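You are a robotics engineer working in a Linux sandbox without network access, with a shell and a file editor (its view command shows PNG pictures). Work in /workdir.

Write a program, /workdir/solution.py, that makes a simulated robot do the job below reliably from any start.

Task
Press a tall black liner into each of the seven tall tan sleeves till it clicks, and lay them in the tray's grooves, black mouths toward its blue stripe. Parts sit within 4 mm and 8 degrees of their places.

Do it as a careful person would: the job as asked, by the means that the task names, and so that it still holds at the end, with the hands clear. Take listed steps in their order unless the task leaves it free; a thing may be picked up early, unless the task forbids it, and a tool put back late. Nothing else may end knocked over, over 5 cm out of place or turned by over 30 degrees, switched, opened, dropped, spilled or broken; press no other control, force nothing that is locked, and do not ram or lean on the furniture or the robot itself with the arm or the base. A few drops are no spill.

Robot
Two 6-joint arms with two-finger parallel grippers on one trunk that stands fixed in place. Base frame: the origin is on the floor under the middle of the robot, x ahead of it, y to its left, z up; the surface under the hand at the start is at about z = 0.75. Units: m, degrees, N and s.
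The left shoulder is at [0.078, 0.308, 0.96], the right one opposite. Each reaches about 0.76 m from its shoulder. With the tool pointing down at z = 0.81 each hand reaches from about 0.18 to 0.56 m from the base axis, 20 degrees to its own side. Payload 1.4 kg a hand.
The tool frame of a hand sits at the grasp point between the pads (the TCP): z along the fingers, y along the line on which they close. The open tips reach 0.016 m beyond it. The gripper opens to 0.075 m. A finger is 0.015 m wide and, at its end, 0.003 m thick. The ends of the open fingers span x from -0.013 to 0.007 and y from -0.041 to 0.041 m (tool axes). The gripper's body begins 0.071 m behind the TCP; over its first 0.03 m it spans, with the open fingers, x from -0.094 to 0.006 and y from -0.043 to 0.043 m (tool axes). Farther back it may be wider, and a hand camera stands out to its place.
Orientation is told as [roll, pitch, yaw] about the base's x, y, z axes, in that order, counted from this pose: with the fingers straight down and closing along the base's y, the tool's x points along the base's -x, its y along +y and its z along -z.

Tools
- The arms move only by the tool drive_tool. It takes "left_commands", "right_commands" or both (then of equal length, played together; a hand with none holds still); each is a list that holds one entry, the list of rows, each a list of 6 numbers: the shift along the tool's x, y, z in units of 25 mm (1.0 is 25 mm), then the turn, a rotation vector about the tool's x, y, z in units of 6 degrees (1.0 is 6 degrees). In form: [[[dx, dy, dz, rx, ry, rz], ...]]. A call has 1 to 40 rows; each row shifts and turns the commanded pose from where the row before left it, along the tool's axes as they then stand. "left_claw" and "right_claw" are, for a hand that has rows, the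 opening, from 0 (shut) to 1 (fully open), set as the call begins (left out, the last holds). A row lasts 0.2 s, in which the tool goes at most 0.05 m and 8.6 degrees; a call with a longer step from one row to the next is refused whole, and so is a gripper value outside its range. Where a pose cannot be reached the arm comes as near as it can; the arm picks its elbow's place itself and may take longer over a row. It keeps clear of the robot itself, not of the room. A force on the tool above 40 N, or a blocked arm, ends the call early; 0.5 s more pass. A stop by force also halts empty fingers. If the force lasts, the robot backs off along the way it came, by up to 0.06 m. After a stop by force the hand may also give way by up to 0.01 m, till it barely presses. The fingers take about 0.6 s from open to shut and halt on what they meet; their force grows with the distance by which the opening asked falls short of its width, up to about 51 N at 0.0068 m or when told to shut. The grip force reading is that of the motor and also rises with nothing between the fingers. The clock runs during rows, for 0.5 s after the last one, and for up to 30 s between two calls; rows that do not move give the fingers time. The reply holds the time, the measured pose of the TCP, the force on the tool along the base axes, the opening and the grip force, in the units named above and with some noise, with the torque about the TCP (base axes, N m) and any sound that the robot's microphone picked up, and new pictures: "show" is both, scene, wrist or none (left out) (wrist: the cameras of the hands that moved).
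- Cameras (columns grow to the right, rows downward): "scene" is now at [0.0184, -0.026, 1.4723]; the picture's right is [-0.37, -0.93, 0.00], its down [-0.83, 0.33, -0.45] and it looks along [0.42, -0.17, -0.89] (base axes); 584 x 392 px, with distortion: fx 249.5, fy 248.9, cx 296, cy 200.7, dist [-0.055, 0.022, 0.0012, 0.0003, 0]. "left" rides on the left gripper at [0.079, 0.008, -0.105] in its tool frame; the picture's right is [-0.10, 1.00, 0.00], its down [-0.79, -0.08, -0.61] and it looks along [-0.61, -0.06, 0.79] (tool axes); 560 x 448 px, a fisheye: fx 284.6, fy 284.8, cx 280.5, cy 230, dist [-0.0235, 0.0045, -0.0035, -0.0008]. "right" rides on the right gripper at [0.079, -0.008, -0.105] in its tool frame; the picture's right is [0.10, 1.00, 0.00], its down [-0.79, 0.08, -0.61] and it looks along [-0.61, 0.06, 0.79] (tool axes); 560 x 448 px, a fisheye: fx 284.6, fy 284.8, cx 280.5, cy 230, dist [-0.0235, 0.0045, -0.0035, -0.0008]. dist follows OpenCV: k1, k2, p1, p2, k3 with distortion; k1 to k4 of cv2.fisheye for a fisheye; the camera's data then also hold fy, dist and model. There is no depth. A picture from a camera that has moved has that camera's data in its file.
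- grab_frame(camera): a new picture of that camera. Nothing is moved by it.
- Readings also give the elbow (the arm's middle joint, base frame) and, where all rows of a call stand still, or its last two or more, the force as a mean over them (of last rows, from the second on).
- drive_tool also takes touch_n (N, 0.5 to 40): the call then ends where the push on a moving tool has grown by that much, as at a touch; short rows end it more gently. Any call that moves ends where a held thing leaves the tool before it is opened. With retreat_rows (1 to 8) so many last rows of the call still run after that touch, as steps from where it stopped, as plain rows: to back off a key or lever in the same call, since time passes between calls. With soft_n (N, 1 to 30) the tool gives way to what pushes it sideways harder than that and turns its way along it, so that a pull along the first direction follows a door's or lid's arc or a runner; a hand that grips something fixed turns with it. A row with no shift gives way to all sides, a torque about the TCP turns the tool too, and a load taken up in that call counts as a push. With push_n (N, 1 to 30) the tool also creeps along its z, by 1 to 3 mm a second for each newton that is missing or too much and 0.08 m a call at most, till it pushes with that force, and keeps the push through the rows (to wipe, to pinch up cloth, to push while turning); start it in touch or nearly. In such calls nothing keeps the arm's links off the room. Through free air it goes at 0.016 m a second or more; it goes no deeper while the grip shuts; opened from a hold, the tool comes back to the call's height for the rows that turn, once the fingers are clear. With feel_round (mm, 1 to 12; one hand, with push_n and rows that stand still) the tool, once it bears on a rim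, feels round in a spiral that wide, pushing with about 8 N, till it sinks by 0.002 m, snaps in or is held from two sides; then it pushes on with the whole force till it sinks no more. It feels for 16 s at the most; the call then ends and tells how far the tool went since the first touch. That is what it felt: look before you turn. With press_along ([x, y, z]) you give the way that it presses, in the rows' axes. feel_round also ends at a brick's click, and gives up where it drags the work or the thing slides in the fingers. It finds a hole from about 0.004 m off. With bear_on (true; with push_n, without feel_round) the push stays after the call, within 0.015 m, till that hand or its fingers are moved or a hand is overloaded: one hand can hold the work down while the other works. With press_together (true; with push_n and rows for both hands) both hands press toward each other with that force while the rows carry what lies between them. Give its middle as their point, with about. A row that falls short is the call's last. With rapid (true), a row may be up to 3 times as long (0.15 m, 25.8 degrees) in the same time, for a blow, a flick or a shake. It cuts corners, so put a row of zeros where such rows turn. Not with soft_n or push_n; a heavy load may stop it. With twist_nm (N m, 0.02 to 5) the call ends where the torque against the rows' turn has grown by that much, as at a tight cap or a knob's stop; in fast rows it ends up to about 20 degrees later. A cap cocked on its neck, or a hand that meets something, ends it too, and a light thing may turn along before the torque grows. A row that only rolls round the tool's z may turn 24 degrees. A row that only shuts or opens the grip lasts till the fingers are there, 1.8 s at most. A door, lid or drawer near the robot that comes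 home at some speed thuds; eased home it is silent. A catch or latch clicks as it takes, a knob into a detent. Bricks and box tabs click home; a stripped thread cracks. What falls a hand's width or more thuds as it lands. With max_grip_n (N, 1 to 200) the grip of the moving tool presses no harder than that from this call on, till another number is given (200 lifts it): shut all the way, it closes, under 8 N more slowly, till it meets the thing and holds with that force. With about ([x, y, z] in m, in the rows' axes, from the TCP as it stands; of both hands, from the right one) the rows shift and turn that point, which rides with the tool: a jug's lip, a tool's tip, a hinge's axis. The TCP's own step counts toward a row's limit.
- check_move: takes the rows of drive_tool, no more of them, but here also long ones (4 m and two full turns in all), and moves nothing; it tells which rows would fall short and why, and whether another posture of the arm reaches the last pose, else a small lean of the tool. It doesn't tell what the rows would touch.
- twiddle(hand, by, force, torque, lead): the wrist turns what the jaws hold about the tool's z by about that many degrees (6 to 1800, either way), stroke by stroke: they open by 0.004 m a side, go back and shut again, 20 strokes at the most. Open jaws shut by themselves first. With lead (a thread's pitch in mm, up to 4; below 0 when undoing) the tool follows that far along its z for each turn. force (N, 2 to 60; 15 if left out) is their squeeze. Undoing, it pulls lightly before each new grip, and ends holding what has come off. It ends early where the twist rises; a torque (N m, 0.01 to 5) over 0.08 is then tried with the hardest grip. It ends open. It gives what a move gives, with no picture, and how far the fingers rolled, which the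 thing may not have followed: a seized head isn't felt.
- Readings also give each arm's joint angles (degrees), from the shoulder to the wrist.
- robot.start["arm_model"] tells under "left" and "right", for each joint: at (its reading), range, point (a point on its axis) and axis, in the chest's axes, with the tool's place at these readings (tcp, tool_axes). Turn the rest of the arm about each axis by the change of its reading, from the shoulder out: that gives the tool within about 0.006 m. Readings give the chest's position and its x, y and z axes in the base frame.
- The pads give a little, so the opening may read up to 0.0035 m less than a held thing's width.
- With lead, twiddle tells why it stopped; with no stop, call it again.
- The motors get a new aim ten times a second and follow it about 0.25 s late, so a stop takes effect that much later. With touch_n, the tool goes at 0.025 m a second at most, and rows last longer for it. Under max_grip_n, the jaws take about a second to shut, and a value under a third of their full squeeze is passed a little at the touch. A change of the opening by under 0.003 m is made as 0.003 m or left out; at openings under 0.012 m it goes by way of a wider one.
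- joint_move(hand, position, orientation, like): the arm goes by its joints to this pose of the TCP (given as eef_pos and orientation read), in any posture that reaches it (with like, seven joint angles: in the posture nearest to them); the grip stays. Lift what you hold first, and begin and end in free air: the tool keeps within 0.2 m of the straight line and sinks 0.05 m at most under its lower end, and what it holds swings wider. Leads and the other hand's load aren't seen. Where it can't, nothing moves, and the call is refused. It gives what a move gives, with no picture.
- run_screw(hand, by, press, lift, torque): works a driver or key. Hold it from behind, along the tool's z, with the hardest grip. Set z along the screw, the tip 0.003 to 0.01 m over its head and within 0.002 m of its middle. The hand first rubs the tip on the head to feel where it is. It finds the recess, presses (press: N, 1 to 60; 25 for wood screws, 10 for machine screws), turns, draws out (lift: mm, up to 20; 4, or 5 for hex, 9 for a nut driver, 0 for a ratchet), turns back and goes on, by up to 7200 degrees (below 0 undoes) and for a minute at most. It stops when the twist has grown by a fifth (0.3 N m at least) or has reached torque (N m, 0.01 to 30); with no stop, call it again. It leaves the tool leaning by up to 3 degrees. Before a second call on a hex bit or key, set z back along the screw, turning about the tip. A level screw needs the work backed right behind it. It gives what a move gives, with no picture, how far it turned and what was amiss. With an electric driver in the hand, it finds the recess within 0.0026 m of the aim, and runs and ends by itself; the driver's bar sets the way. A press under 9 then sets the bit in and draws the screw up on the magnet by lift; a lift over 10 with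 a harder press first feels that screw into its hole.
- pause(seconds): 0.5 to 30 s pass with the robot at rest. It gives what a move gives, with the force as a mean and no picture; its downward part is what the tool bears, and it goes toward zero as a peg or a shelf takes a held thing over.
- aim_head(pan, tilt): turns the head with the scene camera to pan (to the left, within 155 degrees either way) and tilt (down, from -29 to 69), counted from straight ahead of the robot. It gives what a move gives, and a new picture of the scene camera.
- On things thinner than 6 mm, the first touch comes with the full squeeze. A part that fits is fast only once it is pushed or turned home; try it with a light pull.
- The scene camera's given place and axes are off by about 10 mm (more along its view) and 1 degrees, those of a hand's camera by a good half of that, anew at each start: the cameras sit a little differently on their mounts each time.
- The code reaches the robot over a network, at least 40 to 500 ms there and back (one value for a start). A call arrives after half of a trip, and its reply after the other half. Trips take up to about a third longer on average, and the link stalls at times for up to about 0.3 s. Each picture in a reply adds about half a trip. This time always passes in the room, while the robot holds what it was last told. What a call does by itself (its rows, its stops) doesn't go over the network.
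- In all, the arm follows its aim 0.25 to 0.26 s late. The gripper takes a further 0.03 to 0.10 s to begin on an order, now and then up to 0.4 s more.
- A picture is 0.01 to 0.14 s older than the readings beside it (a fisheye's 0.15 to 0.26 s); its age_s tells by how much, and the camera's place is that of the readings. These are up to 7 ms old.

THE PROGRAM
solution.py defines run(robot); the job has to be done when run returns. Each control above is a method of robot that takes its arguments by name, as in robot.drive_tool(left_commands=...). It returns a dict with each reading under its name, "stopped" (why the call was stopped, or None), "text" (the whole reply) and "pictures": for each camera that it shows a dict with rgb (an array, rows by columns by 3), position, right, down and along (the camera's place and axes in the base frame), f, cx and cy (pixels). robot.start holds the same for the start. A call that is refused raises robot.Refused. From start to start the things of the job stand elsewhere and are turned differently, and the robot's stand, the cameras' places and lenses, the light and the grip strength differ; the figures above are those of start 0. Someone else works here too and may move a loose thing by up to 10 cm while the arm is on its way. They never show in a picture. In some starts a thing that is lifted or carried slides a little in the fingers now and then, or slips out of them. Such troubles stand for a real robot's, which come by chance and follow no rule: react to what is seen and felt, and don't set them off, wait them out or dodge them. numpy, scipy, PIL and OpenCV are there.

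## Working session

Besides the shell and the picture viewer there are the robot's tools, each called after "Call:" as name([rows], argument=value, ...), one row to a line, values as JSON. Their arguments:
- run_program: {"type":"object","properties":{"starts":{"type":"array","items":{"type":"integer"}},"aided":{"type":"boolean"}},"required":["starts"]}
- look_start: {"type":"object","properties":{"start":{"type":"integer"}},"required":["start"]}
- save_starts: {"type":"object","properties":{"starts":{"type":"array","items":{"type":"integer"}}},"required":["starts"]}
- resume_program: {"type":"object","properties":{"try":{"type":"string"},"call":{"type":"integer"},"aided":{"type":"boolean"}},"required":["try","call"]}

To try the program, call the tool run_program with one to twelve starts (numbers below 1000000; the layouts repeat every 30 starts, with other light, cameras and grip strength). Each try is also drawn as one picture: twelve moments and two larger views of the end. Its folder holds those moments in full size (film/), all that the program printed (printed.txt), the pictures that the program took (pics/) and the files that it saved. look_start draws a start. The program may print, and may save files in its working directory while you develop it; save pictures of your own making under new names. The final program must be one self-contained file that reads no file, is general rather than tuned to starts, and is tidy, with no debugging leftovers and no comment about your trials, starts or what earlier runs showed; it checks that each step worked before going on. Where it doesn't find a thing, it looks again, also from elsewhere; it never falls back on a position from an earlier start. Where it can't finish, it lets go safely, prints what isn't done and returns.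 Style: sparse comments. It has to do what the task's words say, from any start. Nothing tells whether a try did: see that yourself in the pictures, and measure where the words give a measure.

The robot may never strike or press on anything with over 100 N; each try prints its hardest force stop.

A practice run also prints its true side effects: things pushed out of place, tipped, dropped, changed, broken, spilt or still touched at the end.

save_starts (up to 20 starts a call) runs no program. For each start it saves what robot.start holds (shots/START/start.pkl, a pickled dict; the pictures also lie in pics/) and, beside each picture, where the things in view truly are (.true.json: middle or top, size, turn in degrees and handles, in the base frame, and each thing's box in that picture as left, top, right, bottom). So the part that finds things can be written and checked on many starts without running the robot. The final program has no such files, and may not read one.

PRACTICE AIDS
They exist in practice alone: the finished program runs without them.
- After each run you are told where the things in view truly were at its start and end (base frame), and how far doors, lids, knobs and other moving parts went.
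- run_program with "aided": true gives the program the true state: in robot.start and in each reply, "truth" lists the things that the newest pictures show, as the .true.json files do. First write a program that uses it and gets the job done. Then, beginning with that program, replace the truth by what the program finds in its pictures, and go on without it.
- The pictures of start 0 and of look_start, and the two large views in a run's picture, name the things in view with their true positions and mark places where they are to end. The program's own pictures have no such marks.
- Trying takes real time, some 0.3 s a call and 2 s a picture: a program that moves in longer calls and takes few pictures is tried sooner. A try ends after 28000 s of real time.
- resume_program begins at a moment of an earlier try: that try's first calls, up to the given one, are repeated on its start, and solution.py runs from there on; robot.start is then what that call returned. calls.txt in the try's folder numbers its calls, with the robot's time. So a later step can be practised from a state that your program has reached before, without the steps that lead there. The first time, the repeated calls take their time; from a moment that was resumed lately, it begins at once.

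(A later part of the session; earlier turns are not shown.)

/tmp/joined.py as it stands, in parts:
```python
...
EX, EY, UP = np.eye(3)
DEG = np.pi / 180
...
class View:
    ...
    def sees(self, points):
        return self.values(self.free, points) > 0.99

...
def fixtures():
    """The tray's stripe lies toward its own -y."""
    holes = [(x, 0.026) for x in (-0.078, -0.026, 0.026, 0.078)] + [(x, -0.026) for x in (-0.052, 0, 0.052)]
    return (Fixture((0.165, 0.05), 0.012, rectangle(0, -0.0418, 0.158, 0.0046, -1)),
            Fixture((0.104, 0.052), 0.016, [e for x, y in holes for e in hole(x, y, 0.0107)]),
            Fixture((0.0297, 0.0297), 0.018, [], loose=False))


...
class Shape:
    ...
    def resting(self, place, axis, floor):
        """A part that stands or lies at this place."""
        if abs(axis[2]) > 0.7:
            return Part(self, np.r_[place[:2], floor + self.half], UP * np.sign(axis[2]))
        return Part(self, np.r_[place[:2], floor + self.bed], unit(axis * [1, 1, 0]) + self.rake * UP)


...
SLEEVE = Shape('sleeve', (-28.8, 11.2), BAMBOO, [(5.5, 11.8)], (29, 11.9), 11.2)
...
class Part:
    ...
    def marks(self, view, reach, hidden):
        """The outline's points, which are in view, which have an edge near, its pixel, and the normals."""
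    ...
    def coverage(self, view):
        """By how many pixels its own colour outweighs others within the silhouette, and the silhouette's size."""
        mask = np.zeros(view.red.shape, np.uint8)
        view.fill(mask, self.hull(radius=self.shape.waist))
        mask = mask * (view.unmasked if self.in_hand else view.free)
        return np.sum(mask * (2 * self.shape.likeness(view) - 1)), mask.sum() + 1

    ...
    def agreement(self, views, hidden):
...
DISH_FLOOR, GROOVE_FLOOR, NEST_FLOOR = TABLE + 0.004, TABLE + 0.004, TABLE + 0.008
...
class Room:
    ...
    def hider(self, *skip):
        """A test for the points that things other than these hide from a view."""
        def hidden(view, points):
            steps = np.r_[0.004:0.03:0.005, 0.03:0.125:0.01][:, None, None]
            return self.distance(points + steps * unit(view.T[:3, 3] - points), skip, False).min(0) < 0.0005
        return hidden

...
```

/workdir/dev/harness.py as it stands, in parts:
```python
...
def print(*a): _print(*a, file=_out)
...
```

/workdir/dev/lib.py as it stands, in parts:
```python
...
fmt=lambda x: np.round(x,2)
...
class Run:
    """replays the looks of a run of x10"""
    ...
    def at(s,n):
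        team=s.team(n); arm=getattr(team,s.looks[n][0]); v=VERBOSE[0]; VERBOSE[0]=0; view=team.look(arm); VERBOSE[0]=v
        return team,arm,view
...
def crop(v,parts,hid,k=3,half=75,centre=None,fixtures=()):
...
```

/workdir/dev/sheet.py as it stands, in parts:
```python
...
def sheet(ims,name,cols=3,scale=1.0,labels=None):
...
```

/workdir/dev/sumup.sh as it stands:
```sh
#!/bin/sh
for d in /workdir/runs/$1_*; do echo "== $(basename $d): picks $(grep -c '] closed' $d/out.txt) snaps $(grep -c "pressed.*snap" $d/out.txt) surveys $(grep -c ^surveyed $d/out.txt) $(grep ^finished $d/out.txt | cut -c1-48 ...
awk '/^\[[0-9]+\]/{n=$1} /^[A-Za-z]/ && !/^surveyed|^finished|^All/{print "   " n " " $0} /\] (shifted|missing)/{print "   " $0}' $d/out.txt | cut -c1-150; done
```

Call:
run_program(starts=[1009,1010,1011,1012,1013,1014,1015,1016,1017,1018,1019,1020])

```text
start 1009: the program ran to its end; ended at 1533 s after 667 calls; force stops 0; side effects: none; picture: runs/030_start1009/film.png
truly, at the start (base frame, m): striped grooved tray middle [0.358, 0.086, 0.756], turned -89.0 degrees; tall tan sleeve middle [0.593, 0.238, 0.783], turned -88.0 degrees; tall tan sleeve middle [0.599, 0.184, 0.783], turned -88.0 degrees; tall tan sleeve middle [0.597, 0.13, 0.783], turned -88.0 degrees; tall tan sleeve middle [0.602, 0.076, 0.783], turned -88.0 degrees; tall tan sleeve middle [0.524, 0.074, 0.783], turned -88.0 degrees; tall tan sleeve middle [0.523, 0.217, 0.766], turned -79.0 degrees; tall tan sleeve middle [0.525, 0.153, 0.766], turned -94.0 degrees; tall black liner middle [0.657, -0.155, 0.761], turned 103.0 degrees; tall black liner middle [0.443, -0.256, 0.761], turned -113.0 degrees; tall black liner middle [0.452, -0.058, 0.761], turned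 -65.0 degrees; tall black liner middle [0.648, -0.364, 0.761], turned 177.0 degrees; tall black liner middle [0.383, -0.26, 0.761], turned -98.0 degrees; tall black liner middle [0.683, -0.246, 0.761], turned -116.0 degrees; tall black liner middle [0.347, -0.162, 0.761], turned -107.0 degrees; liner rack middle [0.54, -0.225, 0.758], turned -90.0 degrees
truly, at the end (base frame, m): striped grooved tray middle [0.36, 0.086, 0.756], turned -89.0 degrees; tall tan sleeve middle [0.361, 0.13, 0.766], turned 91.0 degrees; tall tan sleeve middle [0.361, 0.085, 0.766], turned 91.0 degrees; tall tan sleeve middle [0.363, -0.047, 0.766], turned 91.0 degrees; tall tan sleeve middle [0.362, -0.002, 0.766], turned 91.0 degrees; tall tan sleeve middle [0.359, 0.174, 0.766], turned 91.0 degrees; tall tan sleeve middle [0.361, 0.218, 0.766], turned -89.0 degrees; tall tan sleeve middle [0.361, 0.042, 0.766], turned -89.0 degrees; tall black liner middle [0.356, 0.218, 0.766], turned 91.0 degrees; tall black liner middle [0.358, -0.047, 0.766], turned -89.0 degrees; tall black liner middle [0.355, 0.174, 0.766], turned -89.0 degrees; tall black liner middle [0.357, -0.002, 0.766], turned 91.0 degrees; tall black liner middle [0.356, 0.13, 0.766], turned -89.0 degrees; tall black liner middle [0.357, 0.041, 0.766], turned 91.0 degrees; tall black liner middle [0.356, 0.085, 0.766], turned -89.0 degrees; green hose plug middle [0.335, -0.474, 0.756], turned -178.0 degrees

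start 1010: the program ran to its end; ended at 1388 s after 635 calls; force stops 0; side effects: none; picture: runs/030_start1010/film.png
truly, at the start (base frame, m): striped grooved tray middle [0.323, -0.007, 0.756], turned -85.0 degrees; tall tan sleeve middle [0.568, 0.238, 0.783], turned -93.0 degrees; tall tan sleeve middle [0.568, 0.183, 0.783], turned -93.0 degrees; tall tan sleeve middle [0.561, 0.13, 0.783], turned -93.0 degrees; tall tan sleeve middle [0.561, 0.076, 0.783], turned -93.0 degrees; tall tan sleeve middle [0.483, 0.081, 0.783], turned -93.0 degrees; tall tan sleeve middle [0.495, 0.224, 0.766], turned -84.0 degrees; tall tan sleeve middle [0.491, 0.16, 0.766], turned -99.0 degrees; tall black liner middle [0.53, -0.078, 0.761], turned 22.0 degrees; tall black liner middle [0.357, -0.203, 0.76], turned -6.0 degrees; tall black liner middle [0.596, -0.271, 0.761], turned 30.0 degrees; tall black liner middle [0.446, -0.397, 0.761], turned -95.0 degrees; tall black liner middle [0.605, -0.196, 0.761], turned 43.0 degrees; tall black liner middle [0.507, -0.436, 0.761], turned -73.0 degrees; tall black liner middle [0.43, -0.056, 0.761], turned 65.0 degrees; liner rack middle [0.49, -0.225, 0.758], turned -90.0 degrees
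truly, at the end (base frame, m): striped grooved tray middle [0.322, -0.003, 0.756], turned -85.0 degrees; tall tan sleeve middle [0.331, -0.091, 0.766], turned -85.0 degrees; tall tan sleeve middle [0.326, -0.046, 0.766], turned 95.0 degrees; tall tan sleeve middle [0.323, -0.002, 0.766], turned 95.0 degrees; tall tan sleeve middle [0.313, 0.129, 0.766], turned 95.0 degrees; tall tan sleeve middle [0.335, -0.134, 0.766], turned 95.0 degrees; tall tan sleeve middle [0.316, 0.085, 0.766], turned -85.0 degrees; tall tan sleeve middle [0.318, 0.04, 0.766], turned 95.0 degrees; tall black liner middle [0.313, 0.04, 0.766], turned 95.0 degrees; tall black liner middle [0.308, 0.128, 0.766], turned 95.0 degrees; tall black liner middle [0.322, -0.047, 0.766], turned 95.0 degrees; tall black liner middle [0.33, -0.135, 0.766], turned 95.0 degrees; tall black liner middle [0.318, -0.003, 0.766], turned 95.0 degrees; tall black liner middle [0.326, -0.091, 0.766], turned 95.0 degrees; tall black liner middle [0.311, 0.085, 0.766], turned -85.0 degrees; green hose plug middle [0.285, -0.474, 0.756], turned -178.0 degrees

start 1011: the program ran to its end; ended at 1668 s after 754 calls; force stops 0; side effects: none; picture: runs/030_start1011/film.png
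truly, at the start (base frame, m): striped grooved tray middle [0.326, 0.103, 0.756], turned -87.0 degrees; tall tan sleeve middle [0.557, 0.271, 0.783], turned -95.0 degrees; tall tan sleeve middle [0.555, 0.217, 0.783], turned -95.0 degrees; tall tan sleeve middle [0.546, 0.164, 0.783], turned -95.0 degrees; tall tan sleeve middle [0.544, 0.11, 0.783], turned -95.0 degrees; tall tan sleeve middle [0.466, 0.118, 0.783], turned -95.0 degrees; tall tan sleeve middle [0.484, 0.26, 0.766], turned -86.0 degrees; tall tan sleeve middle [0.478, 0.196, 0.766], turned -101.0 degrees; tall black liner middle [0.615, -0.232, 0.761], turned -127.0 degrees; tall black liner middle [0.335, -0.353, 0.761], turned 71.0 degrees; tall black liner middle [0.387, -0.132, 0.761], turned -170.0 degrees; tall black liner middle [0.598, -0.156, 0.761], turned -131.0 degrees; tall black liner middle [0.267, -0.217, 0.761], turned -149.0 degrees; tall black liner middle [0.57, -0.014, 0.761], turned 122.0 degrees; tall black liner middle [0.562, -0.251, 0.761], turned -99.0 degrees; liner rack middle [0.49, -0.175, 0.758], turned -90.0 degrees
truly, at the end (base frame, m): striped grooved tray middle [0.326, 0.1, 0.756], turned -87.0 degrees; tall tan sleeve middle [0.331, 0.012, 0.766], turned -87.0 degrees; tall tan sleeve middle [0.328, 0.056, 0.766], turned -87.0 degrees; tall tan sleeve middle [0.333, -0.032, 0.766], turned 93.0 degrees; tall tan sleeve middle [0.319, 0.232, 0.766], turned -87.0 degrees; tall tan sleeve middle [0.326, 0.1, 0.766], turned -87.0 degrees; tall black liner middle [0.323, 0.056, 0.766], turned -87.0 degrees; tall black liner middle [0.328, -0.033, 0.766], turned 93.0 degrees; tall black liner middle [0.326, 0.012, 0.766], turned 93.0 degrees; green hose plug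 middle [0.285, -0.424, 0.756], turned -178.0 degrees; black hose plug middle [0.388, -0.424, 0.756], turned -178.0 degrees; yellow hose plug middle [0.478, -0.459, 0.756], turned -178.0 degrees; blue hose plug middle [0.432, -0.579, 0.756], turned -178.0 degrees; liner rack middle [0.49, -0.175, 0.758], turned -90.0 degrees; grey sleeve tray middle [0.503, 0.195, 0.758], turned -95.0 degrees

start 1012: the program ran to its end; ended at 1852 s after 816 calls; force stops 0; side effects: none; picture: runs/030_start1012/film.png
truly, at the start (base frame, m): striped grooved tray middle [0.283, 0.049, 0.756], turned -81.0 degrees; tall tan sleeve middle [0.52, 0.28, 0.783], turned -79.0 degrees; tall tan sleeve middle [0.533, 0.227, 0.783], turned -79.0 degrees; tall tan sleeve middle [0.539, 0.173, 0.783], turned -79.0 degrees; tall tan sleeve middle [0.552, 0.121, 0.783], turned -79.0 degrees; tall tan sleeve middle [0.475, 0.107, 0.783], turned -79.0 degrees; tall tan sleeve middle [0.453, 0.249, 0.766], turned -70.0 degrees; tall tan sleeve middle [0.464, 0.186, 0.766], turned -85.0 degrees; tall black liner middle [0.514, -0.217, 0.76], turned 18.0 degrees; tall black liner middle [0.461, -0.035, 0.761], turned -19.0 degrees; tall black liner middle [0.575, -0.171, 0.761], turned -16.0 degrees; tall black liner middle [0.562, 0.002, 0.761], turned -101.0 degrees; tall black liner middle [0.456, -0.38, 0.761], turned 29.0 degrees; tall black liner middle [0.555, -0.07, 0.761], turned -10.0 degrees; tall black liner middle [0.408, -0.054, 0.761], turned -21.0 degrees; grey sleeve tray middle [0.49, 0.191, 0.758], turned -79.0 degrees
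truly, at the end (base frame, m): striped grooved tray middle [0.282, 0.053, 0.756], turned -81.0 degrees; tall tan sleeve middle [0.302, -0.078, 0.766], turned -81.0 degrees; tall tan sleeve middle [0.264, 0.184, 0.766], turned -82.0 degrees; tall tan sleeve middle [0.276, 0.097, 0.766], turned -82.0 degrees; tall tan sleeve middle [0.281, 0.053, 0.766], turned 99.0 degrees; tall tan sleeve middle [0.296, -0.034, 0.766], turned 99.0 degrees; tall tan sleeve middle [0.288, 0.009, 0.766], turned 99.0 degrees; tall tan sleeve middle [0.27, 0.14, 0.766], turned -81.0 degrees; tall black liner middle [0.265, 0.139, 0.766], turned 99.0 degrees; tall black liner middle [0.283, 0.009, 0.766], turned 99.0 degrees; tall black liner middle [0.298, -0.079, 0.766], turned 99.0 degrees; tall black liner middle [0.277, 0.052, 0.766], turned -82.0 degrees; tall black liner middle [0.271, 0.096, 0.766], turned 98.0 degrees; tall black liner middle [0.291, -0.035, 0.766], turned 98.0 degrees; tall black liner middle [0.26, 0.183, 0.766], turned 98.0 degrees; green hose plug middle [0.285, -0.424, 0.756], turned -178.0 degrees

start 1013: the program ran to its end; ended at 1718 s after 692 calls; force stops 0; side effects: none; picture: runs/030_start1013/film.png
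truly, at the start (base frame, m): striped grooved tray middle [0.287, -0.013, 0.756], turned -90.0 degrees; tall tan sleeve middle [0.501, 0.236, 0.783], turned -90.0 degrees; tall tan sleeve middle [0.504, 0.182, 0.783], turned -90.0 degrees; tall tan sleeve middle [0.5, 0.128, 0.783], turned -90.0 degrees; tall tan sleeve middle [0.503, 0.074, 0.783], turned -90.0 degrees; tall tan sleeve middle [0.425, 0.075, 0.783], turned -90.0 degrees; tall tan sleeve middle [0.429, 0.218, 0.766], turned -81.0 degrees; tall tan sleeve middle [0.429, 0.154, 0.766], turned -96.0 degrees; tall black liner middle [0.345, -0.392, 0.761], turned 179.0 degrees; tall black liner middle [0.198, -0.031, 0.761], turned -66.0 degrees; tall black liner middle [0.515, -0.054, 0.761], turned -70.0 degrees; tall black liner middle [0.554, -0.148, 0.761], turned -132.0 degrees; tall black liner middle [0.543, -0.259, 0.761], turned -123.0 degrees; tall black liner middle [0.579, -0.37, 0.761], turned -17.0 degrees; tall black liner middle [0.419, 0.007, 0.761], turned 12.0 degrees; liner rack middle [0.44, -0.225, 0.758], turned -90.0 degrees
truly, at the end (base frame, m): striped grooved tray middle [0.286, -0.013, 0.756], turned -90.0 degrees; tall tan sleeve middle [0.286, -0.057, 0.766], turned 90.0 degrees; tall tan sleeve middle [0.288, 0.119, 0.766], turned -90.0 degrees; tall tan sleeve middle [0.286, -0.013, 0.766], turned 90.0 degrees; tall tan sleeve middle [0.288, -0.101, 0.766], turned 90.0 degrees; tall tan sleeve middle [0.288, -0.145, 0.766], turned -90.0 degrees; tall tan sleeve middle [0.285, 0.032, 0.766], turned 90.0 degrees; tall tan sleeve middle [0.286, 0.075, 0.766], turned -90.0 degrees; tall black liner middle [0.282, -0.057, 0.766], turned -90.0 degrees; tall black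 liner middle [0.283, -0.101, 0.766], turned -90.0 degrees; tall black liner middle [0.282, -0.013, 0.766], turned -90.0 degrees; tall black liner middle [0.283, -0.145, 0.766], turned -90.0 degrees; tall black liner middle [0.281, 0.032, 0.766], turned -90.0 degrees; green hose plug middle [0.235, -0.474, 0.756], turned -178.0 degrees; black hose plug middle [0.338, -0.474, 0.756], turned -178.0 degrees; yellow hose plug middle [0.428, -0.509, 0.756], turned -178.0 degrees

start 1014: the program ran to its end; ended at 1859 s after 738 calls; force stops 0; side effects: none; picture: runs/030_start1014/film.png
truly, at the start (base frame, m): striped grooved tray middle [0.313, -0.056, 0.756], turned -87.0 degrees; tall tan sleeve middle [0.546, 0.239, 0.783], turned -87.0 degrees; tall tan sleeve middle [0.552, 0.185, 0.783], turned -87.0 degrees; tall tan sleeve middle [0.551, 0.131, 0.783], turned -87.0 degrees; tall tan sleeve middle [0.557, 0.077, 0.783], turned -87.0 degrees; tall tan sleeve middle [0.479, 0.074, 0.783], turned -87.0 degrees; tall tan sleeve middle [0.475, 0.217, 0.766], turned -78.0 degrees; tall tan sleeve middle [0.479, 0.153, 0.766], turned -93.0 degrees; tall black liner middle [0.417, -0.195, 0.761], turned 90.0 degrees; tall black liner middle [0.552, -0.045, 0.761], turned 128.0 degrees; tall black liner middle [0.392, -0.383, 0.761], turned -21.0 degrees; tall black liner middle [0.616, -0.117, 0.761], turned -7.0 degrees; tall black liner middle [0.656, -0.28, 0.761], turned -124.0 degrees; tall black liner middle [0.594, -0.183, 0.761], turned -147.0 degrees; tall black liner middle [0.348, -0.26, 0.761], turned -169.0 degrees; liner rack middle [0.49, -0.225, 0.758], turned -90.0 degrees
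truly, at the end (base frame, m): striped grooved tray middle [0.311, -0.053, 0.756], turned -87.0 degrees; tall tan sleeve middle [0.305, 0.079, 0.766], turned -87.0 degrees; tall tan sleeve middle [0.308, 0.035, 0.766], turned -87.0 degrees; tall tan sleeve middle [0.315, -0.142, 0.766], turned 93.0 degrees; tall tan sleeve middle [0.309, -0.01, 0.766], turned 93.0 degrees; tall tan sleeve middle [0.318, -0.185, 0.766], turned 93.0 degrees; tall tan sleeve middle [0.311, -0.053, 0.766], turned -87.0 degrees; tall tan sleeve middle [0.314, -0.097, 0.766], turned -87.0 degrees; tall black liner middle [0.31, -0.142, 0.766], turned -87.0 degrees; tall black liner middle [0.309, -0.097, 0.766], turned 93.0 degrees; tall black liner middle [0.314, -0.186, 0.766], turned 93.0 degrees; tall black liner middle [0.3, 0.079, 0.766], turned 93.0 degrees; tall black liner middle [0.306, -0.054, 0.766], turned -87.0 degrees; tall black liner middle [0.305, -0.01, 0.766], turned 93.0 degrees; tall black liner middle [0.303, 0.035, 0.766], turned 93.0 degrees; green hose plug middle [0.285, -0.474, 0.756], turned -178.0 degrees

start 1015: the program ran to its end; ended at 1851 s after 746 calls; force stops 0; side effects: none; picture: runs/030_start1015/film.png
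truly, at the start (base frame, m): striped grooved tray middle [0.285, 0.141, 0.756], turned -91.0 degrees; tall tan sleeve middle [0.527, 0.323, 0.783], turned -99.0 degrees; tall tan sleeve middle [0.522, 0.27, 0.783], turned -99.0 degrees; tall tan sleeve middle [0.509, 0.217, 0.783], turned -99.0 degrees; tall tan sleeve middle [0.504, 0.163, 0.783], turned -99.0 degrees; tall tan sleeve middle [0.427, 0.177, 0.783], turned -99.0 degrees; tall tan sleeve middle [0.454, 0.318, 0.766], turned -90.0 degrees; tall tan sleeve middle [0.443, 0.254, 0.766], turned -105.0 degrees; tall black liner middle [0.583, 0.042, 0.761], turned 125.0 degrees; tall black liner middle [0.349, -0.07, 0.761], turned 16.0 degrees; tall black liner middle [0.292, -0.201, 0.761], turned -119.0 degrees; tall black liner middle [0.419, -0.137, 0.761], turned -87.0 degrees; tall black liner middle [0.444, -0.313, 0.761], turned -95.0 degrees; tall black liner middle [0.595, -0.125, 0.761], turned -78.0 degrees; tall black liner middle [0.527, 0.014, 0.761], turned 81.0 degrees; grey sleeve tray middle [0.469, 0.251, 0.758], turned -99.0 degrees
truly, at the end (base frame, m): striped grooved tray middle [0.283, 0.146, 0.756], turned -91.0 degrees; tall tan sleeve middle [0.282, 0.102, 0.766], turned 89.0 degrees; tall tan sleeve middle [0.285, 0.234, 0.766], turned 89.0 degrees; tall tan sleeve middle [0.284, 0.189, 0.766], turned 88.0 degrees; tall tan sleeve middle [0.282, 0.013, 0.766], turned 89.0 degrees; tall tan sleeve middle [0.286, 0.278, 0.766], turned -91.0 degrees; tall tan sleeve middle [0.284, 0.058, 0.766], turned -91.0 degrees; tall tan sleeve middle [0.283, 0.146, 0.766], turned -91.0 degrees; tall black liner middle [0.28, 0.234, 0.766], turned -91.0 degrees; tall black liner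 middle [0.281, 0.278, 0.766], turned -91.0 degrees; tall black liner middle [0.279, 0.058, 0.766], turned 89.0 degrees; tall black liner middle [0.277, 0.102, 0.766], turned -91.0 degrees; tall black liner middle [0.279, 0.146, 0.766], turned 89.0 degrees; tall black liner middle [0.279, 0.19, 0.766], turned -91.0 degrees; green hose plug middle [0.285, -0.374, 0.756], turned -178.0 degrees; black hose plug middle [0.388, -0.374, 0.756], turned -178.0 degrees

start 1016: the program ran to its end; ended at 1636 s after 749 calls; force stops 0; side effects: none; picture: runs/030_start1016/film.png
truly, at the start (base frame, m): striped grooved tray middle [0.314, -0.138, 0.756], turned -90.0 degrees; tall tan sleeve middle [0.536, 0.141, 0.783], turned -91.0 degrees; tall tan sleeve middle [0.538, 0.087, 0.783], turned -91.0 degrees; tall tan sleeve middle [0.533, 0.033, 0.783], turned -91.0 degrees; tall tan sleeve middle [0.535, -0.021, 0.783], turned -91.0 degrees; tall tan sleeve middle [0.457, -0.018, 0.783], turned -91.0 degrees; tall tan sleeve middle [0.464, 0.125, 0.766], turned -82.0 degrees; tall tan sleeve middle [0.463, 0.061, 0.766], turned -97.0 degrees; tall black liner middle [0.326, -0.386, 0.761], turned -170.0 degrees; tall black liner middle [0.6, -0.142, 0.761], turned -153.0 degrees; tall black liner middle [0.388, -0.378, 0.761], turned 65.0 degrees; tall black liner middle [0.605, -0.279, 0.761], turned 43.0 degrees; tall black liner middle [0.413, -0.299, 0.76], turned 162.0 degrees; tall black liner middle [0.512, -0.453, 0.76], turned -84.0 degrees; tall black liner middle [0.631, -0.381, 0.761], turned 71.0 degrees; liner rack middle [0.49, -0.325, 0.758], turned -90.0 degrees
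truly, at the end (base frame, m): striped grooved tray middle [0.312, -0.141, 0.756], turned -90.0 degrees; tall tan sleeve middle [0.312, -0.054, 0.766], turned 90.0 degrees; tall tan sleeve middle [0.313, -0.141, 0.766], turned 90.0 degrees; tall tan sleeve middle [0.312, -0.185, 0.766], turned 90.0 degrees; tall tan sleeve middle [0.313, -0.009, 0.766], turned -90.0 degrees; tall tan sleeve middle [0.312, -0.273, 0.766], turned 90.0 degrees; tall tan sleeve middle [0.312, -0.229, 0.766], turned -90.0 degrees; tall tan sleeve middle [0.313, -0.098, 0.766], turned 90.0 degrees; tall black liner middle [0.307, -0.185, 0.766], turned 90.0 degrees; tall black liner middle [0.307, -0.229, 0.766], turned 90.0 degrees; tall black liner middle [0.308, -0.009, 0.766], turned -90.0 degrees; tall black liner middle [0.308, -0.273, 0.766], turned 90.0 degrees; tall black liner middle [0.308, -0.098, 0.766], turned -90.0 degrees; tall black liner middle [0.309, -0.141, 0.766], turned -90.0 degrees; tall black liner middle [0.308, -0.054, 0.766], turned 90.0 degrees; green hose plug middle [0.285, -0.574, 0.756], turned -178.0 degrees

start 1017: the program ran to its end; ended at 1237 s after 571 calls; force stops 0; side effects: none; picture: runs/030_start1017/film.png
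truly, at the start (base frame, m): striped grooved tray middle [0.223, -0.099, 0.756], turned 85.0 degrees; tall tan sleeve middle [0.456, 0.244, 0.783], turned -86.0 degrees; tall tan sleeve middle [0.463, 0.191, 0.783], turned -86.0 degrees; tall tan sleeve middle [0.463, 0.137, 0.783], turned -86.0 degrees; tall tan sleeve middle [0.47, 0.083, 0.783], turned -86.0 degrees; tall tan sleeve middle [0.392, 0.078, 0.783], turned -86.0 degrees; tall tan sleeve middle [0.386, 0.222, 0.766], turned -77.0 degrees; tall tan sleeve middle [0.39, 0.157, 0.766], turned -92.0 degrees; tall black liner middle [0.525, -0.214, 0.761], turned 42.0 degrees; tall black liner middle [0.488, -0.069, 0.761], turned -50.0 degrees; tall black liner middle [0.204, -0.361, 0.761], turned -90.0 degrees; tall black liner middle [0.496, -0.293, 0.761], turned 31.0 degrees; tall black liner middle [0.287, -0.352, 0.761], turned 156.0 degrees; tall black liner middle [0.326, -0.013, 0.761], turned -100.0 degrees; tall black liner middle [0.317, -0.14, 0.761], turned -91.0 degrees; liner rack middle [0.39, -0.225, 0.758], turned -90.0 degrees
truly, at the end (base frame, m): striped grooved tray middle [0.222, -0.092, 0.756], turned 85.0 degrees; tall tan sleeve middle [0.213, -0.18, 0.766], turned -95.0 degrees; tall tan sleeve middle [0.221, -0.091, 0.766], turned 85.0 degrees; tall tan sleeve middle [0.234, 0.039, 0.766], turned 85.0 degrees; tall tan sleeve middle [0.226, -0.048, 0.766], turned -95.0 degrees; tall tan sleeve middle [0.208, -0.223, 0.766], turned -95.0 degrees; tall tan sleeve middle [0.229, -0.004, 0.766], turned 85.0 degrees; tall tan sleeve middle [0.218, -0.135, 0.766], turned 85.0 degrees; tall black liner middle [0.217, -0.18, 0.766], turned -95.0 degrees; tall black liner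 middle [0.213, -0.223, 0.766], turned -95.0 degrees; tall black liner middle [0.234, -0.005, 0.766], turned -95.0 degrees; tall black liner middle [0.225, -0.092, 0.766], turned 85.0 degrees; tall black liner middle [0.231, -0.049, 0.766], turned -95.0 degrees; tall black liner middle [0.238, 0.039, 0.766], turned -95.0 degrees; tall black liner middle [0.222, -0.135, 0.766], turned 85.0 degrees; black hose plug middle [0.288, -0.474, 0.756], turned -178.0 degrees

start 1018: the program ran to its end; ended at 1364 s after 619 calls; force stops 0; side effects: none; picture: runs/030_start1018/film.png
truly, at the start (base frame, m): striped grooved tray middle [0.267, -0.06, 0.756], turned 89.0 degrees; tall tan sleeve middle [0.477, 0.194, 0.783], turned -86.0 degrees; tall tan sleeve middle [0.483, 0.141, 0.783], turned -86.0 degrees; tall tan sleeve middle [0.483, 0.087, 0.783], turned -86.0 degrees; tall tan sleeve middle [0.49, 0.033, 0.783], turned -86.0 degrees; tall tan sleeve middle [0.412, 0.029, 0.783], turned -86.0 degrees; tall tan sleeve middle [0.406, 0.172, 0.766], turned -77.0 degrees; tall tan sleeve middle [0.411, 0.108, 0.766], turned -92.0 degrees; tall black liner middle [0.555, -0.091, 0.761], turned 150.0 degrees; tall black liner middle [0.566, -0.024, 0.761], turned -112.0 degrees; tall black liner middle [0.55, -0.157, 0.761], turned 173.0 degrees; tall black liner middle [0.283, -0.383, 0.761], turned 1.0 degrees; tall black liner middle [0.274, -0.31, 0.761], turned 130.0 degrees; tall black liner middle [0.473, -0.069, 0.76], turned -6.0 degrees; tall black liner middle [0.408, -0.43, 0.761], turned -52.0 degrees; silver punch plate middle [0.42, 0.622, 0.772], turned -90.0 degrees
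truly, at the end (base frame, m): striped grooved tray middle [0.265, -0.066, 0.756], turned 89.0 degrees; tall tan sleeve middle [0.264, -0.154, 0.766], turned -91.0 degrees; tall tan sleeve middle [0.264, -0.066, 0.766], turned -91.0 degrees; tall tan sleeve middle [0.263, -0.11, 0.766], turned -91.0 degrees; tall tan sleeve middle [0.268, 0.022, 0.766], turned 88.0 degrees; tall tan sleeve middle [0.261, -0.198, 0.766], turned -91.0 degrees; tall tan sleeve middle [0.265, -0.022, 0.766], turned 87.0 degrees; tall tan sleeve middle [0.267, 0.065, 0.766], turned 89.0 degrees; tall black liner middle [0.269, -0.066, 0.766], turned -91.0 degrees; tall black liner middle [0.27, -0.022, 0.766], turned 89.0 degrees; tall black liner middle [0.268, -0.154, 0.766], turned 89.0 degrees; tall black liner middle [0.272, 0.022, 0.766], turned -92.0 degrees; tall black liner middle [0.267, -0.11, 0.766], turned -91.0 degrees; tall black liner middle [0.272, 0.065, 0.766], turned 89.0 degrees; tall black liner middle [0.266, -0.198, 0.766], turned -91.0 degrees; green hose plug middle [0.235, -0.524, 0.756], turned -178.0 degrees

start 1019: the program ran to its end; ended at 3764 s after 1182 calls; force stops 0; side effects: none; picture: runs/030_start1019/film.png
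truly, at the start (base frame, m): striped grooved tray middle [0.285, -0.04, 0.756], turned -90.0 degrees; tall tan sleeve middle [0.491, 0.24, 0.783], turned -89.0 degrees; tall tan sleeve middle [0.495, 0.186, 0.783], turned -89.0 degrees; tall tan sleeve middle [0.491, 0.132, 0.783], turned -89.0 degrees; tall tan sleeve middle [0.495, 0.078, 0.783], turned -89.0 degrees; tall tan sleeve middle [0.417, 0.078, 0.783], turned -89.0 degrees; tall tan sleeve middle [0.419, 0.221, 0.766], turned -80.0 degrees; tall tan sleeve middle [0.42, 0.157, 0.766], turned -95.0 degrees; tall black liner middle [0.3, -0.261, 0.761], turned 168.0 degrees; tall black liner middle [0.567, 0.093, 0.761], turned -104.0 degrees; tall black liner middle [0.522, -0.075, 0.761], turned 100.0 degrees; tall black liner middle [0.437, -0.407, 0.761], turned 100.0 degrees; tall black liner middle [0.191, -0.102, 0.761], turned 146.0 degrees; tall black liner middle [0.218, -0.275, 0.761], turned 18.0 degrees; tall black liner middle [0.559, -0.19, 0.761], turned -92.0 degrees; liner rack middle [0.44, -0.225, 0.758], turned -90.0 degrees
truly, at the end (base frame, m): striped grooved tray middle [0.283, -0.034, 0.756], turned -90.0 degrees; tall tan sleeve middle [0.286, -0.078, 0.766], turned 90.0 degrees; tall tan sleeve middle [0.284, 0.098, 0.766], turned -90.0 degrees; tall tan sleeve middle [0.283, 0.054, 0.766], turned -90.0 degrees; tall tan sleeve middle [0.284, 0.01, 0.766], turned 90.0 degrees; tall tan sleeve middle [0.283, -0.166, 0.766], turned 90.0 degrees; tall tan sleeve middle [0.43, -0.04, 0.787], turned -173.0 degrees; tall tan sleeve middle [0.285, -0.034, 0.766], turned 90.0 degrees; tall black liner middle [0.281, -0.034, 0.766], turned 90.0 degrees; tall black liner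 middle [0.28, 0.098, 0.766], turned 90.0 degrees; tall black liner middle [0.279, -0.166, 0.766], turned 90.0 degrees; tall black liner middle [0.279, 0.01, 0.766], turned 90.0 degrees; tall black liner middle [0.191, -0.102, 0.761], turned 146.0 degrees; tall black liner middle [0.278, 0.054, 0.766], turned 90.0 degrees; tall black liner middle [0.281, -0.078, 0.766], turned -90.0 degrees; green hose plug middle [0.235, -0.474, 0.756], turned -178.0 degrees

start 1020: the program ran to its end; ended at 1640 s after 725 calls; force stops 0; side effects: none; picture: runs/030_start1020/film.png
truly, at the start (base frame, m): striped grooved tray middle [0.238, -0.129, 0.756], turned -91.0 degrees; tall tan sleeve middle [0.503, 0.184, 0.783], turned -89.0 degrees; tall tan sleeve middle [0.507, 0.13, 0.783], turned -89.0 degrees; tall tan sleeve middle [0.503, 0.076, 0.783], turned -89.0 degrees; tall tan sleeve middle [0.507, 0.022, 0.783], turned -89.0 degrees; tall tan sleeve middle [0.429, 0.022, 0.783], turned -89.0 degrees; tall tan sleeve middle [0.431, 0.165, 0.766], turned -80.0 degrees; tall tan sleeve middle [0.432, 0.101, 0.766], turned -95.0 degrees; tall black liner middle [0.491, -0.065, 0.76], turned -79.0 degrees; tall black liner middle [0.34, -0.117, 0.761], turned -140.0 degrees; tall black liner middle [0.523, -0.35, 0.76], turned -53.0 degrees; tall black liner middle [0.59, -0.346, 0.761], turned -127.0 degrees; tall black liner middle [0.333, -0.219, 0.761], turned -95.0 degrees; tall black liner middle [0.522, -0.139, 0.761], turned -167.0 degrees; tall black liner middle [0.395, -0.449, 0.761], turned -4.0 degrees; liner rack middle [0.44, -0.275, 0.758], turned -90.0 degrees
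truly, at the end (base frame, m): striped grooved tray middle [0.235, -0.132, 0.756], turned -91.0 degrees; tall tan sleeve middle [0.234, -0.22, 0.766], turned 89.0 degrees; tall tan sleeve middle [0.234, -0.263, 0.766], turned 89.0 degrees; tall tan sleeve middle [0.238, -0.044, 0.766], turned 89.0 degrees; tall tan sleeve middle [0.239, 0.0, 0.766], turned -91.0 degrees; tall tan sleeve middle [0.237, -0.132, 0.766], turned -91.0 degrees; tall tan sleeve middle [0.237, -0.088, 0.766], turned -91.0 degrees; tall tan sleeve middle [0.235, -0.176, 0.766], turned -91.0 degrees; tall black liner middle [0.232, -0.088, 0.766], turned 89.0 degrees; tall black liner middle [0.234, -0.044, 0.766], turned -91.0 degrees; tall black liner middle [0.229, -0.22, 0.766], turned 89.0 degrees; tall black liner middle [0.23, -0.176, 0.766], turned 89.0 degrees; tall black liner middle [0.23, -0.263, 0.766], turned -91.0 degrees; tall black liner middle [0.233, -0.132, 0.766], turned -91.0 degrees; green hose plug middle [0.235, -0.524, 0.756], turned -178.0 degrees; black hose plug middle [0.338, -0.524, 0.756], turned -178.0 degrees
```

```bash
cd /workdir/dev; sh sumup.sh 030 | uniq -f1 | cut -c1-130; grep -c arrived ../runs/030_*/out.txt | tr '\n' ' ' | sed 's/..\/runs\/030_//g;s/\/out.txt//g'
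```

```text
== 030_start1009: picks 26 snaps 7 surveys 2 finished 7 calls 667 clock 1533.0 cpu 56.1690150
   [145] the liner did not go in; looking again
   [573] the sleeve slid in the fingers
== 030_start1010: picks 25 snaps 7 surveys 2 finished 7 calls 635 clock 1387.6 cpu 55.3728578
   [544] the liner did not go in; looking again
== 030_start1011: picks 32 snaps 7 surveys 2 finished 7 calls 754 clock 1668.2 cpu 65.6336719
   [50] the liner slid in the fingers
   [78] the liner did not go in; looking again
== 030_start1012: picks 38 snaps 7 surveys 1 finished 7 calls 816 clock 1851.6 cpu 68.8265852
== 030_start1013: picks 33 snaps 7 surveys 1 finished 7 calls 692 clock 1717.6 cpu 69.3699420
== 030_start1014: picks 33 snaps 7 surveys 2 finished 7 calls 738 clock 1859.2 cpu 68.2397237
== 030_start1015: picks 34 snaps 7 surveys 2 finished 7 calls 746 clock 1850.4 cpu 74.7302492
   [346] the case slid in the fingers
   [625] the liner was missed; looking again
   [694] the case slid in the fingers
== 030_start1016: picks 33 snaps 7 surveys 3 finished 7 calls 749 clock 1635.8 cpu 66.7167722
   [169] the case did not stay where it was put; looking again
   [650] the liner did not go in; looking again
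== 030_start1017: picks 23 snaps 7 surveys 1 finished 7 calls 571 clock 1236.9 cpu 56.5274871
   [305] the case slid in the fingers
== 030_start1018: picks 27 snaps 7 surveys 1 finished 7 calls 619 clock 1364.0 cpu 58.1391337
== 030_start1019: picks 34 snaps 6 surveys 20 finished 6 calls 1182 clock 3764.1 cpu 213.58910
   [170] the case slid in the fingers
   [547] the sleeve does not sit in the nest as it should; looking again
   [598] the right arm was stopped: stopped in row 23 (right hand): the arm was blocked; the commanded pose is now the measured on
   [624] the sleeve does not sit in the nest as it should; looking again
   [1181] Not done: only 6 of 7 sleeves have a liner and lie in a groove.
== 030_start1020: picks 34 snaps 7 surveys 1 finished 7 calls 725 clock 1640.2 cpu 69.2241154
   [283] the sleeve slid in the fingers
start1009:0 start1010:0 start1011:0 start1012:0 start1013:0 start1014:0 start1015:0 start1016:0 start1017:0 start1018:0 start1019:1 start1020:0 
```

```bash
cd /workdir/dev; awk '/^\[(5[2-9][0-9]|6[0-2][0-9])\]/{p=1} /^\[6[3-9][0-9]\]/{p=0} p' ../runs/030_start1019/out.txt | grep -v '] look' | cut -c1-210; grep surveyed ../runs/030_start1019/out.txt | sed -n '1p;5p' | cut -c1-300; head -3 ../runs/030_start1019/out.txt | cut -c1-200
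```

```text
[520] held 0.9 [0.67, 0.9] [10.35, 0.03, 10.25] [-0.99, -0.0, -0.17]
[521] held 0.9 [0.67, 0.9] [10.35, 0.03, 10.25] [-0.99, -0.0, -0.17]
[525] down [0.08, 0.27, 0.63]
[528] confirmed sleeve [1.0, 0.93] [-0.76, 2.09, 0.15] 0.0
--- step at call 528 clock 1244.1 cpu 52
[528] fetch 1.82 right sleeve [299.24, 258.09, 761.65] [-0.5, -0.87, -0.01] grip [-0.71, -0.0, -0.71] [9.76, 0.0, 26.25] 0.02 [70.35, 52.63, -4.79, -7.16, -5.92, 4.28]
[530] confirmed sleeve [1.0, 0.97] [-0.97, -0.4, 0.24] 0.54393125
[534] down [0.73, 0.11, 1.44]
[535] closed 0.02
[536] held 1.0 [0.59, 1.0] [-11.57, -0.11, 24.24] [0.7, 0.0, -0.72]
--- step at call 536 clock 1268.4 cpu 53
[536] deliver 0.2 [427.81, -45.19, 787.0] [0.0, 0.0, 1.0] [16.01, 45.66, 10.09, 26.87, 44.41, 93.72]
[538] held 1.0 [0.59, 1.0] [-11.57, -0.11, 24.24] [0.7, 0.0, -0.72]
[539] held 1.0 [0.59, 1.0] [-11.57, -0.11, 24.24] [0.7, 0.0, -0.72]
[544] entry [-4.17, 0.79, 4.53] [-3.42, -0.12, -1.44] [1.4, 1.35, -4.92] [1.13, 0.42, -10.03] [-0.1, 0.02, -10.09]
[547] not confirmed [0.6, 0.25] [-1103.1800537109375, 1282.0]
the sleeve does not sit in the nest as it should; looking again
surveyed 5 [('s', 422, 152), ('l', 294, -263), ('l', 188, -102), ('c', 277, -168), ('c', 281, -80), ('c', 283, 96), ('c', 281, 52), ('c', 281, 8)]
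--- step at call 571 clock 1399.6 cpu 62
[571] fetch 6.4 left sleeve [422.49, 151.85, 766.28] [0.99, -0.11, 0.0] grip [-0.98, -0.0, -0.17] [9.95, 0.0, -5.74] 0.02 [-19.46, 57.18, -20.06, 65.02, -1.17, -17.22]
[572] confirmed sleeve [1.0, 0.93] [-0.66, 0.09, -0.16] 0.0
[577] down [-0.04, 0.53, -0.51]
[578] closed 0.02
[579] held 1.0 [0.53, 1.0] [-6.28, 0.06, 9.31] [-0.99, 0.0, -0.17]
--- step at call 579 clock 1417.1 cpu 63
[579] deliver 5.26 [300.0, 268.0, 761.5] [-0.5, -0.87, 0.0] [-22.95, 16.35, 55.2, 19.73, 10.94, 92.75]
[580] held 1.0 [0.57, 1.0] [-6.28, 0.06, 9.31] [-0.99, 0.0, -0.17]
[581] held 1.0 [0.57, 1.0] [-6.28, 0.06, 9.31] [-0.99, 0.0, -0.17]
[584] down [-1.39, -0.11, 0.17]
[587] confirmed sleeve [1.0, 0.93] [1.86, 1.26, 0.12] 0.0
--- step at call 587 clock 1435.5 cpu 64
[587] fetch 1.8 right sleeve [301.86, 269.26, 761.62] [-0.49, -0.87, -0.0] grip [-0.71, -0.0, -0.71] [9.76, 0.0, 26.25] 0.02 [70.45, 54.96, -9.78, -4.15, -5.8, 4.21]
[589] confirmed sleeve [1.0, 0.89] [-1.39, 0.29, 0.21] 0.4289968
[593] down [-1.85, 0.01, -2.02]
[594] closed 0.02
[595] held 1.0 [0.67, 1.0] [-8.75, -0.04, 25.68] [0.71, 0.0, -0.71]
--- step at call 595 clock 1459.8 cpu 65
[595] deliver 0.28 [427.81, -45.18, 787.0] [0.0, 0.0, 1.0] [15.36, 46.21, 9.98, 26.97, 45.3, 92.87]
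[597] arrived [-3.06, -7.87, -20.79]
[597] held 0.75 [0.67, 0.75] [-8.75, -0.04, 25.68] [0.71, 0.0, -0.71]
[598] held 0.62 [0.67, 0.62] [-8.75, -0.04, 25.68] [0.71, 0.0, -0.71]
the right arm was stopped: stopped in row 23 (right hand): the arm was blocked; the commanded pose is now the measured one; looking again
surveyed 5 [('l', 294, -263), ('l', 188, -102), ('c', 277, -168), ('c', 281, -80), ('c', 284, 96), ('c', 281, 52), ('c', 281, 8), ('s', 431, -85)]
--- step at call 612 clock 1519.1 cpu 68
[612] deliver 0.87 [427.81, -45.18, 787.0] [0.0, 0.0, 1.0] [57.07, 61.24, -21.07, 61.63, -43.0, -71.47]
[615] held 0.06 [0.67, 0.06] [-8.75, -0.04, 25.68] [0.71, 0.0, -0.71]
[616] held 0.12 [0.67, 0.12] [-8.75, -0.04, 25.68] [0.71, 0.0, -0.71]
[621] entry [-3.43, -0.27, 5.67] [-2.61, -0.8, -3.91] [5.1, -0.36, -6.54] [2.06, 0.53, -11.23] [-0.07, 0.27, -12.78]
[624] not confirmed [0.64, 0.07] [201.22999572753906, 1434.0]
the sleeve does not sit in the nest as it should; looking again
surveyed 5 [('s', 422, 152), ('l', 294, -263), ('l', 188, -102), ('c', 277, -168), ('c', 281, -80), ('c', 283, 96), ('c', 281, 52), ('c', 281, 8)]
surveyed 6 [('l', 188, -102), ('c', 277, -168), ('c', 281, -80), ('c', 283, 96), ('c', 281, 52), ('c', 281, 8), ('c', 281, -36)]
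--- step at call 18 clock 93.5 cpu 11
[18] fetch 0.44 right sleeve [417.36, 72.59, 783.25] [0.0, 0.0, 1.0] grip [-0.5, -0.0, -0.87] [7.56, 0.0, 20.11] 0.02 [33.87, 53.99, -13.77, 39.74, 29.59, 101.69]
[20] look right {0: 180} [-0.07, 0.01, 0.05, 0.18, -0.05, -0.14] 
```

View /workdir/runs/030_start1019/film.png

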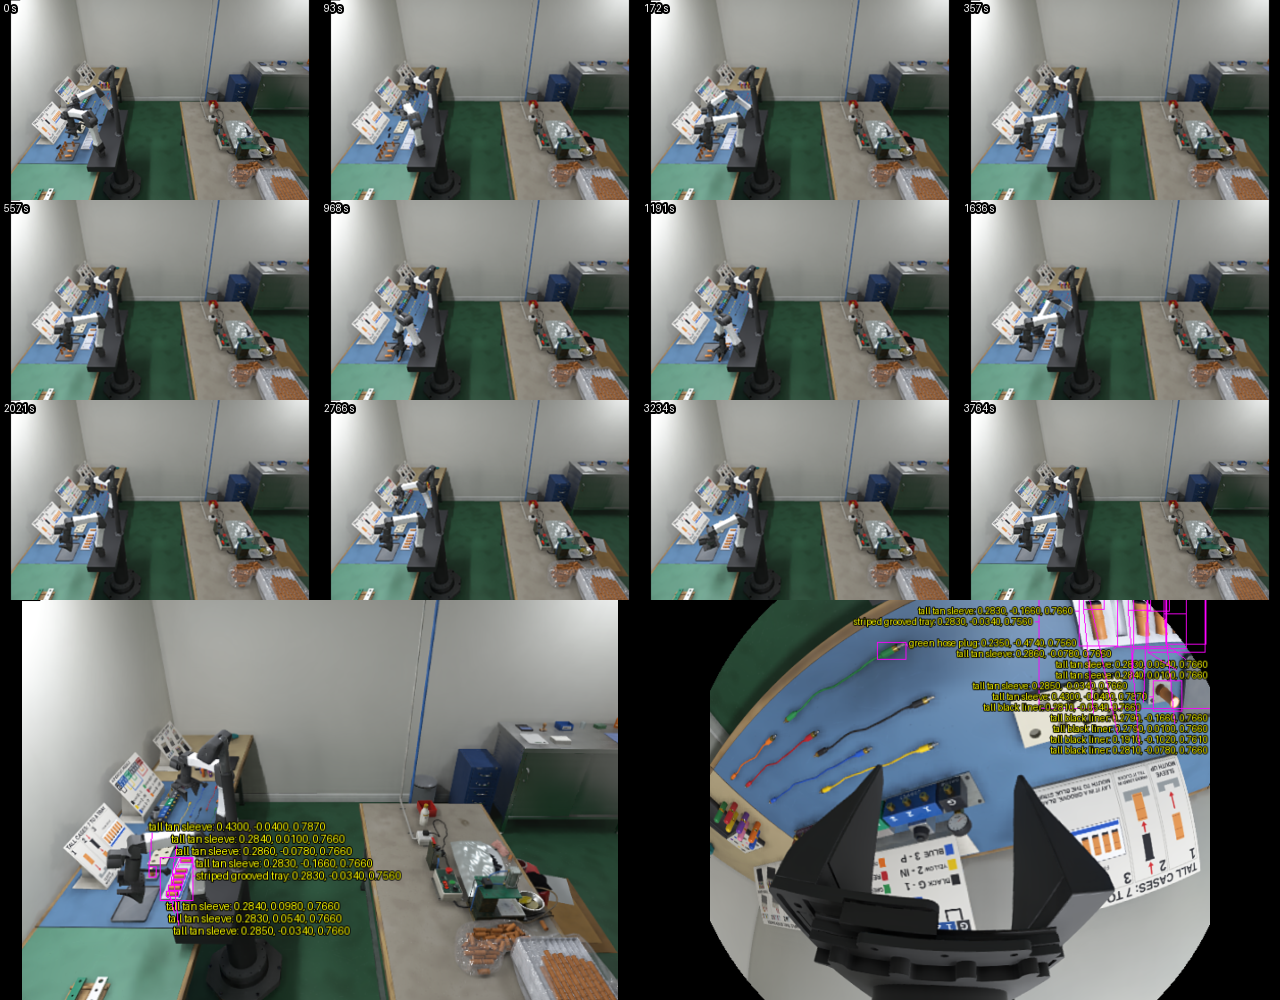

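```bash
cd /workdir/dev; cat > _t.py <<'EOF'
from lib import *
R=Run('030_start1019'); ims=[];L=[]
ns=[n for n in sorted(R.looks) if n in (538,539,547,597,598,615,616,624) or 549<n<571][:15]
for n in ns:
    team,arm,v=R.at(n); room=team.room; p=SLEEVE.resting(room.nest.where,UP,NEST_FLOOR)
    if v.sees(p.centre[None])[0] or n in (538,539,547,597,598,615,616,624):
        ims.append(crop(v,[p],room.hider(),2,75,None,room.fixtures)); L.append(f'{n}{arm.side[0]}')
        print(n,arm.side,{room.fixtures.index(f):int(m[0].sum()) for f,m in v.marks.items()},fmt(v.slack/DEG),fmt(room.nest.where*[1e3,1e3,1]),fmt(p.agreement([v],room.hider())),fmt(np.divide(*p.coverage(v))))
sheet(ims,'a',4,1,L)
EOF
OMP_NUM_THREADS=1 python _t.py; cat sheet.py
```

```text
538 right {0: 166, 2: 13} [ 0.04  0.03  0.06  0.04 -0.04 -0.1 ] [427.81 -45.19  -3.16] [0. 0.] 0.0
539 right {0: 162, 2: 16} [ 0.08  0.02  0.05  0.07  0.04 -0.11] [427.81 -45.19  -3.16] [0.11 0.  ] -0.94
547 right {0: 180, 2: 28} [-0.02  0.06  0.08  0.05 -0.   -0.08] [427.81 -45.19  -3.16] [0.6  0.25] -0.86
550 right {0: 176, 1: 114, 2: 30} [ 0.06 -0.03 -0.05 -0.1   0.06 -0.13] [427.81 -45.19  -3.16] [0.71 0.39] -0.36
551 right {0: 157, 1: 142, 2: 28} [-0.04 -0.02 -0.04 -0.14  0.08  0.14] [427.81 -45.19  -3.16] [0.71 0.39] -0.21
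554 left {0: 205, 1: 142, 2: 28} [ 0.03  0.02  0.02 -0.06  0.08 -0.01] [427.81 -45.19  -3.16] [0.71 0.39] 0.03
558 right {0: 172, 1: 91, 2: 29} [-0.09  0.01 -0.01 -0.    0.    0.1 ] [427.81 -45.18  -3.16] [0.71 0.39] -0.25
561 left {0: 110, 1: 140, 2: 29} [-0.01 -0.02 -0.02 -0.03 -0.14 -0.14] [427.81 -45.18  -3.16] [0.71 0.82] 0.16
563 left {0: 56, 1: 98, 2: 27} [ 0.03  0.05  0.04  0.08  0.03 -0.01] [427.81 -45.19  -3.16] [0.55 0.92] -0.69
import pickle,sys,numpy as np,cv2
def pics(run):
    log=pickle.load(open(f'/workdir/runs/{run}/log.pkl','rb'))
    out=[]
    for i,(n,k,r) in enumerate(log):
        for c,p in (r.get('pictures') or {}).items(): out.append((i,c,p))
    return out
def sheet(ims,name,cols=3,scale=1.0,labels=None):
    ims=[cv2.resize(np.ascontiguousarray(i),None,fx=scale,fy=scale,interpolation=cv2.INTER_CUBIC if scale>1 else cv2.INTER_AREA) for i in ims]
    h=max(i.shape[0] for i in ims); w=max(i.shape[1] for i in ims)
    rows=(len(ims)+cols-1)//cols
    W=np.zeros((rows*h,cols*w,3),np.uint8)
    for k,i in enumerate(ims):
        if i.ndim==2: i=np.dstack([i]*3)
        i=i.copy()
        if labels: cv2.putText(i,str(labels[k]),(4,16),0,0.55,(255,255,0),2)
        W[k//cols*h:k//cols*h+i.shape[0],k%cols*w:k%cols*w+i.shape[1]]=i
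    cv2.imwrite(f'/workdir/view/{name}.png',W[...,::-1])
```

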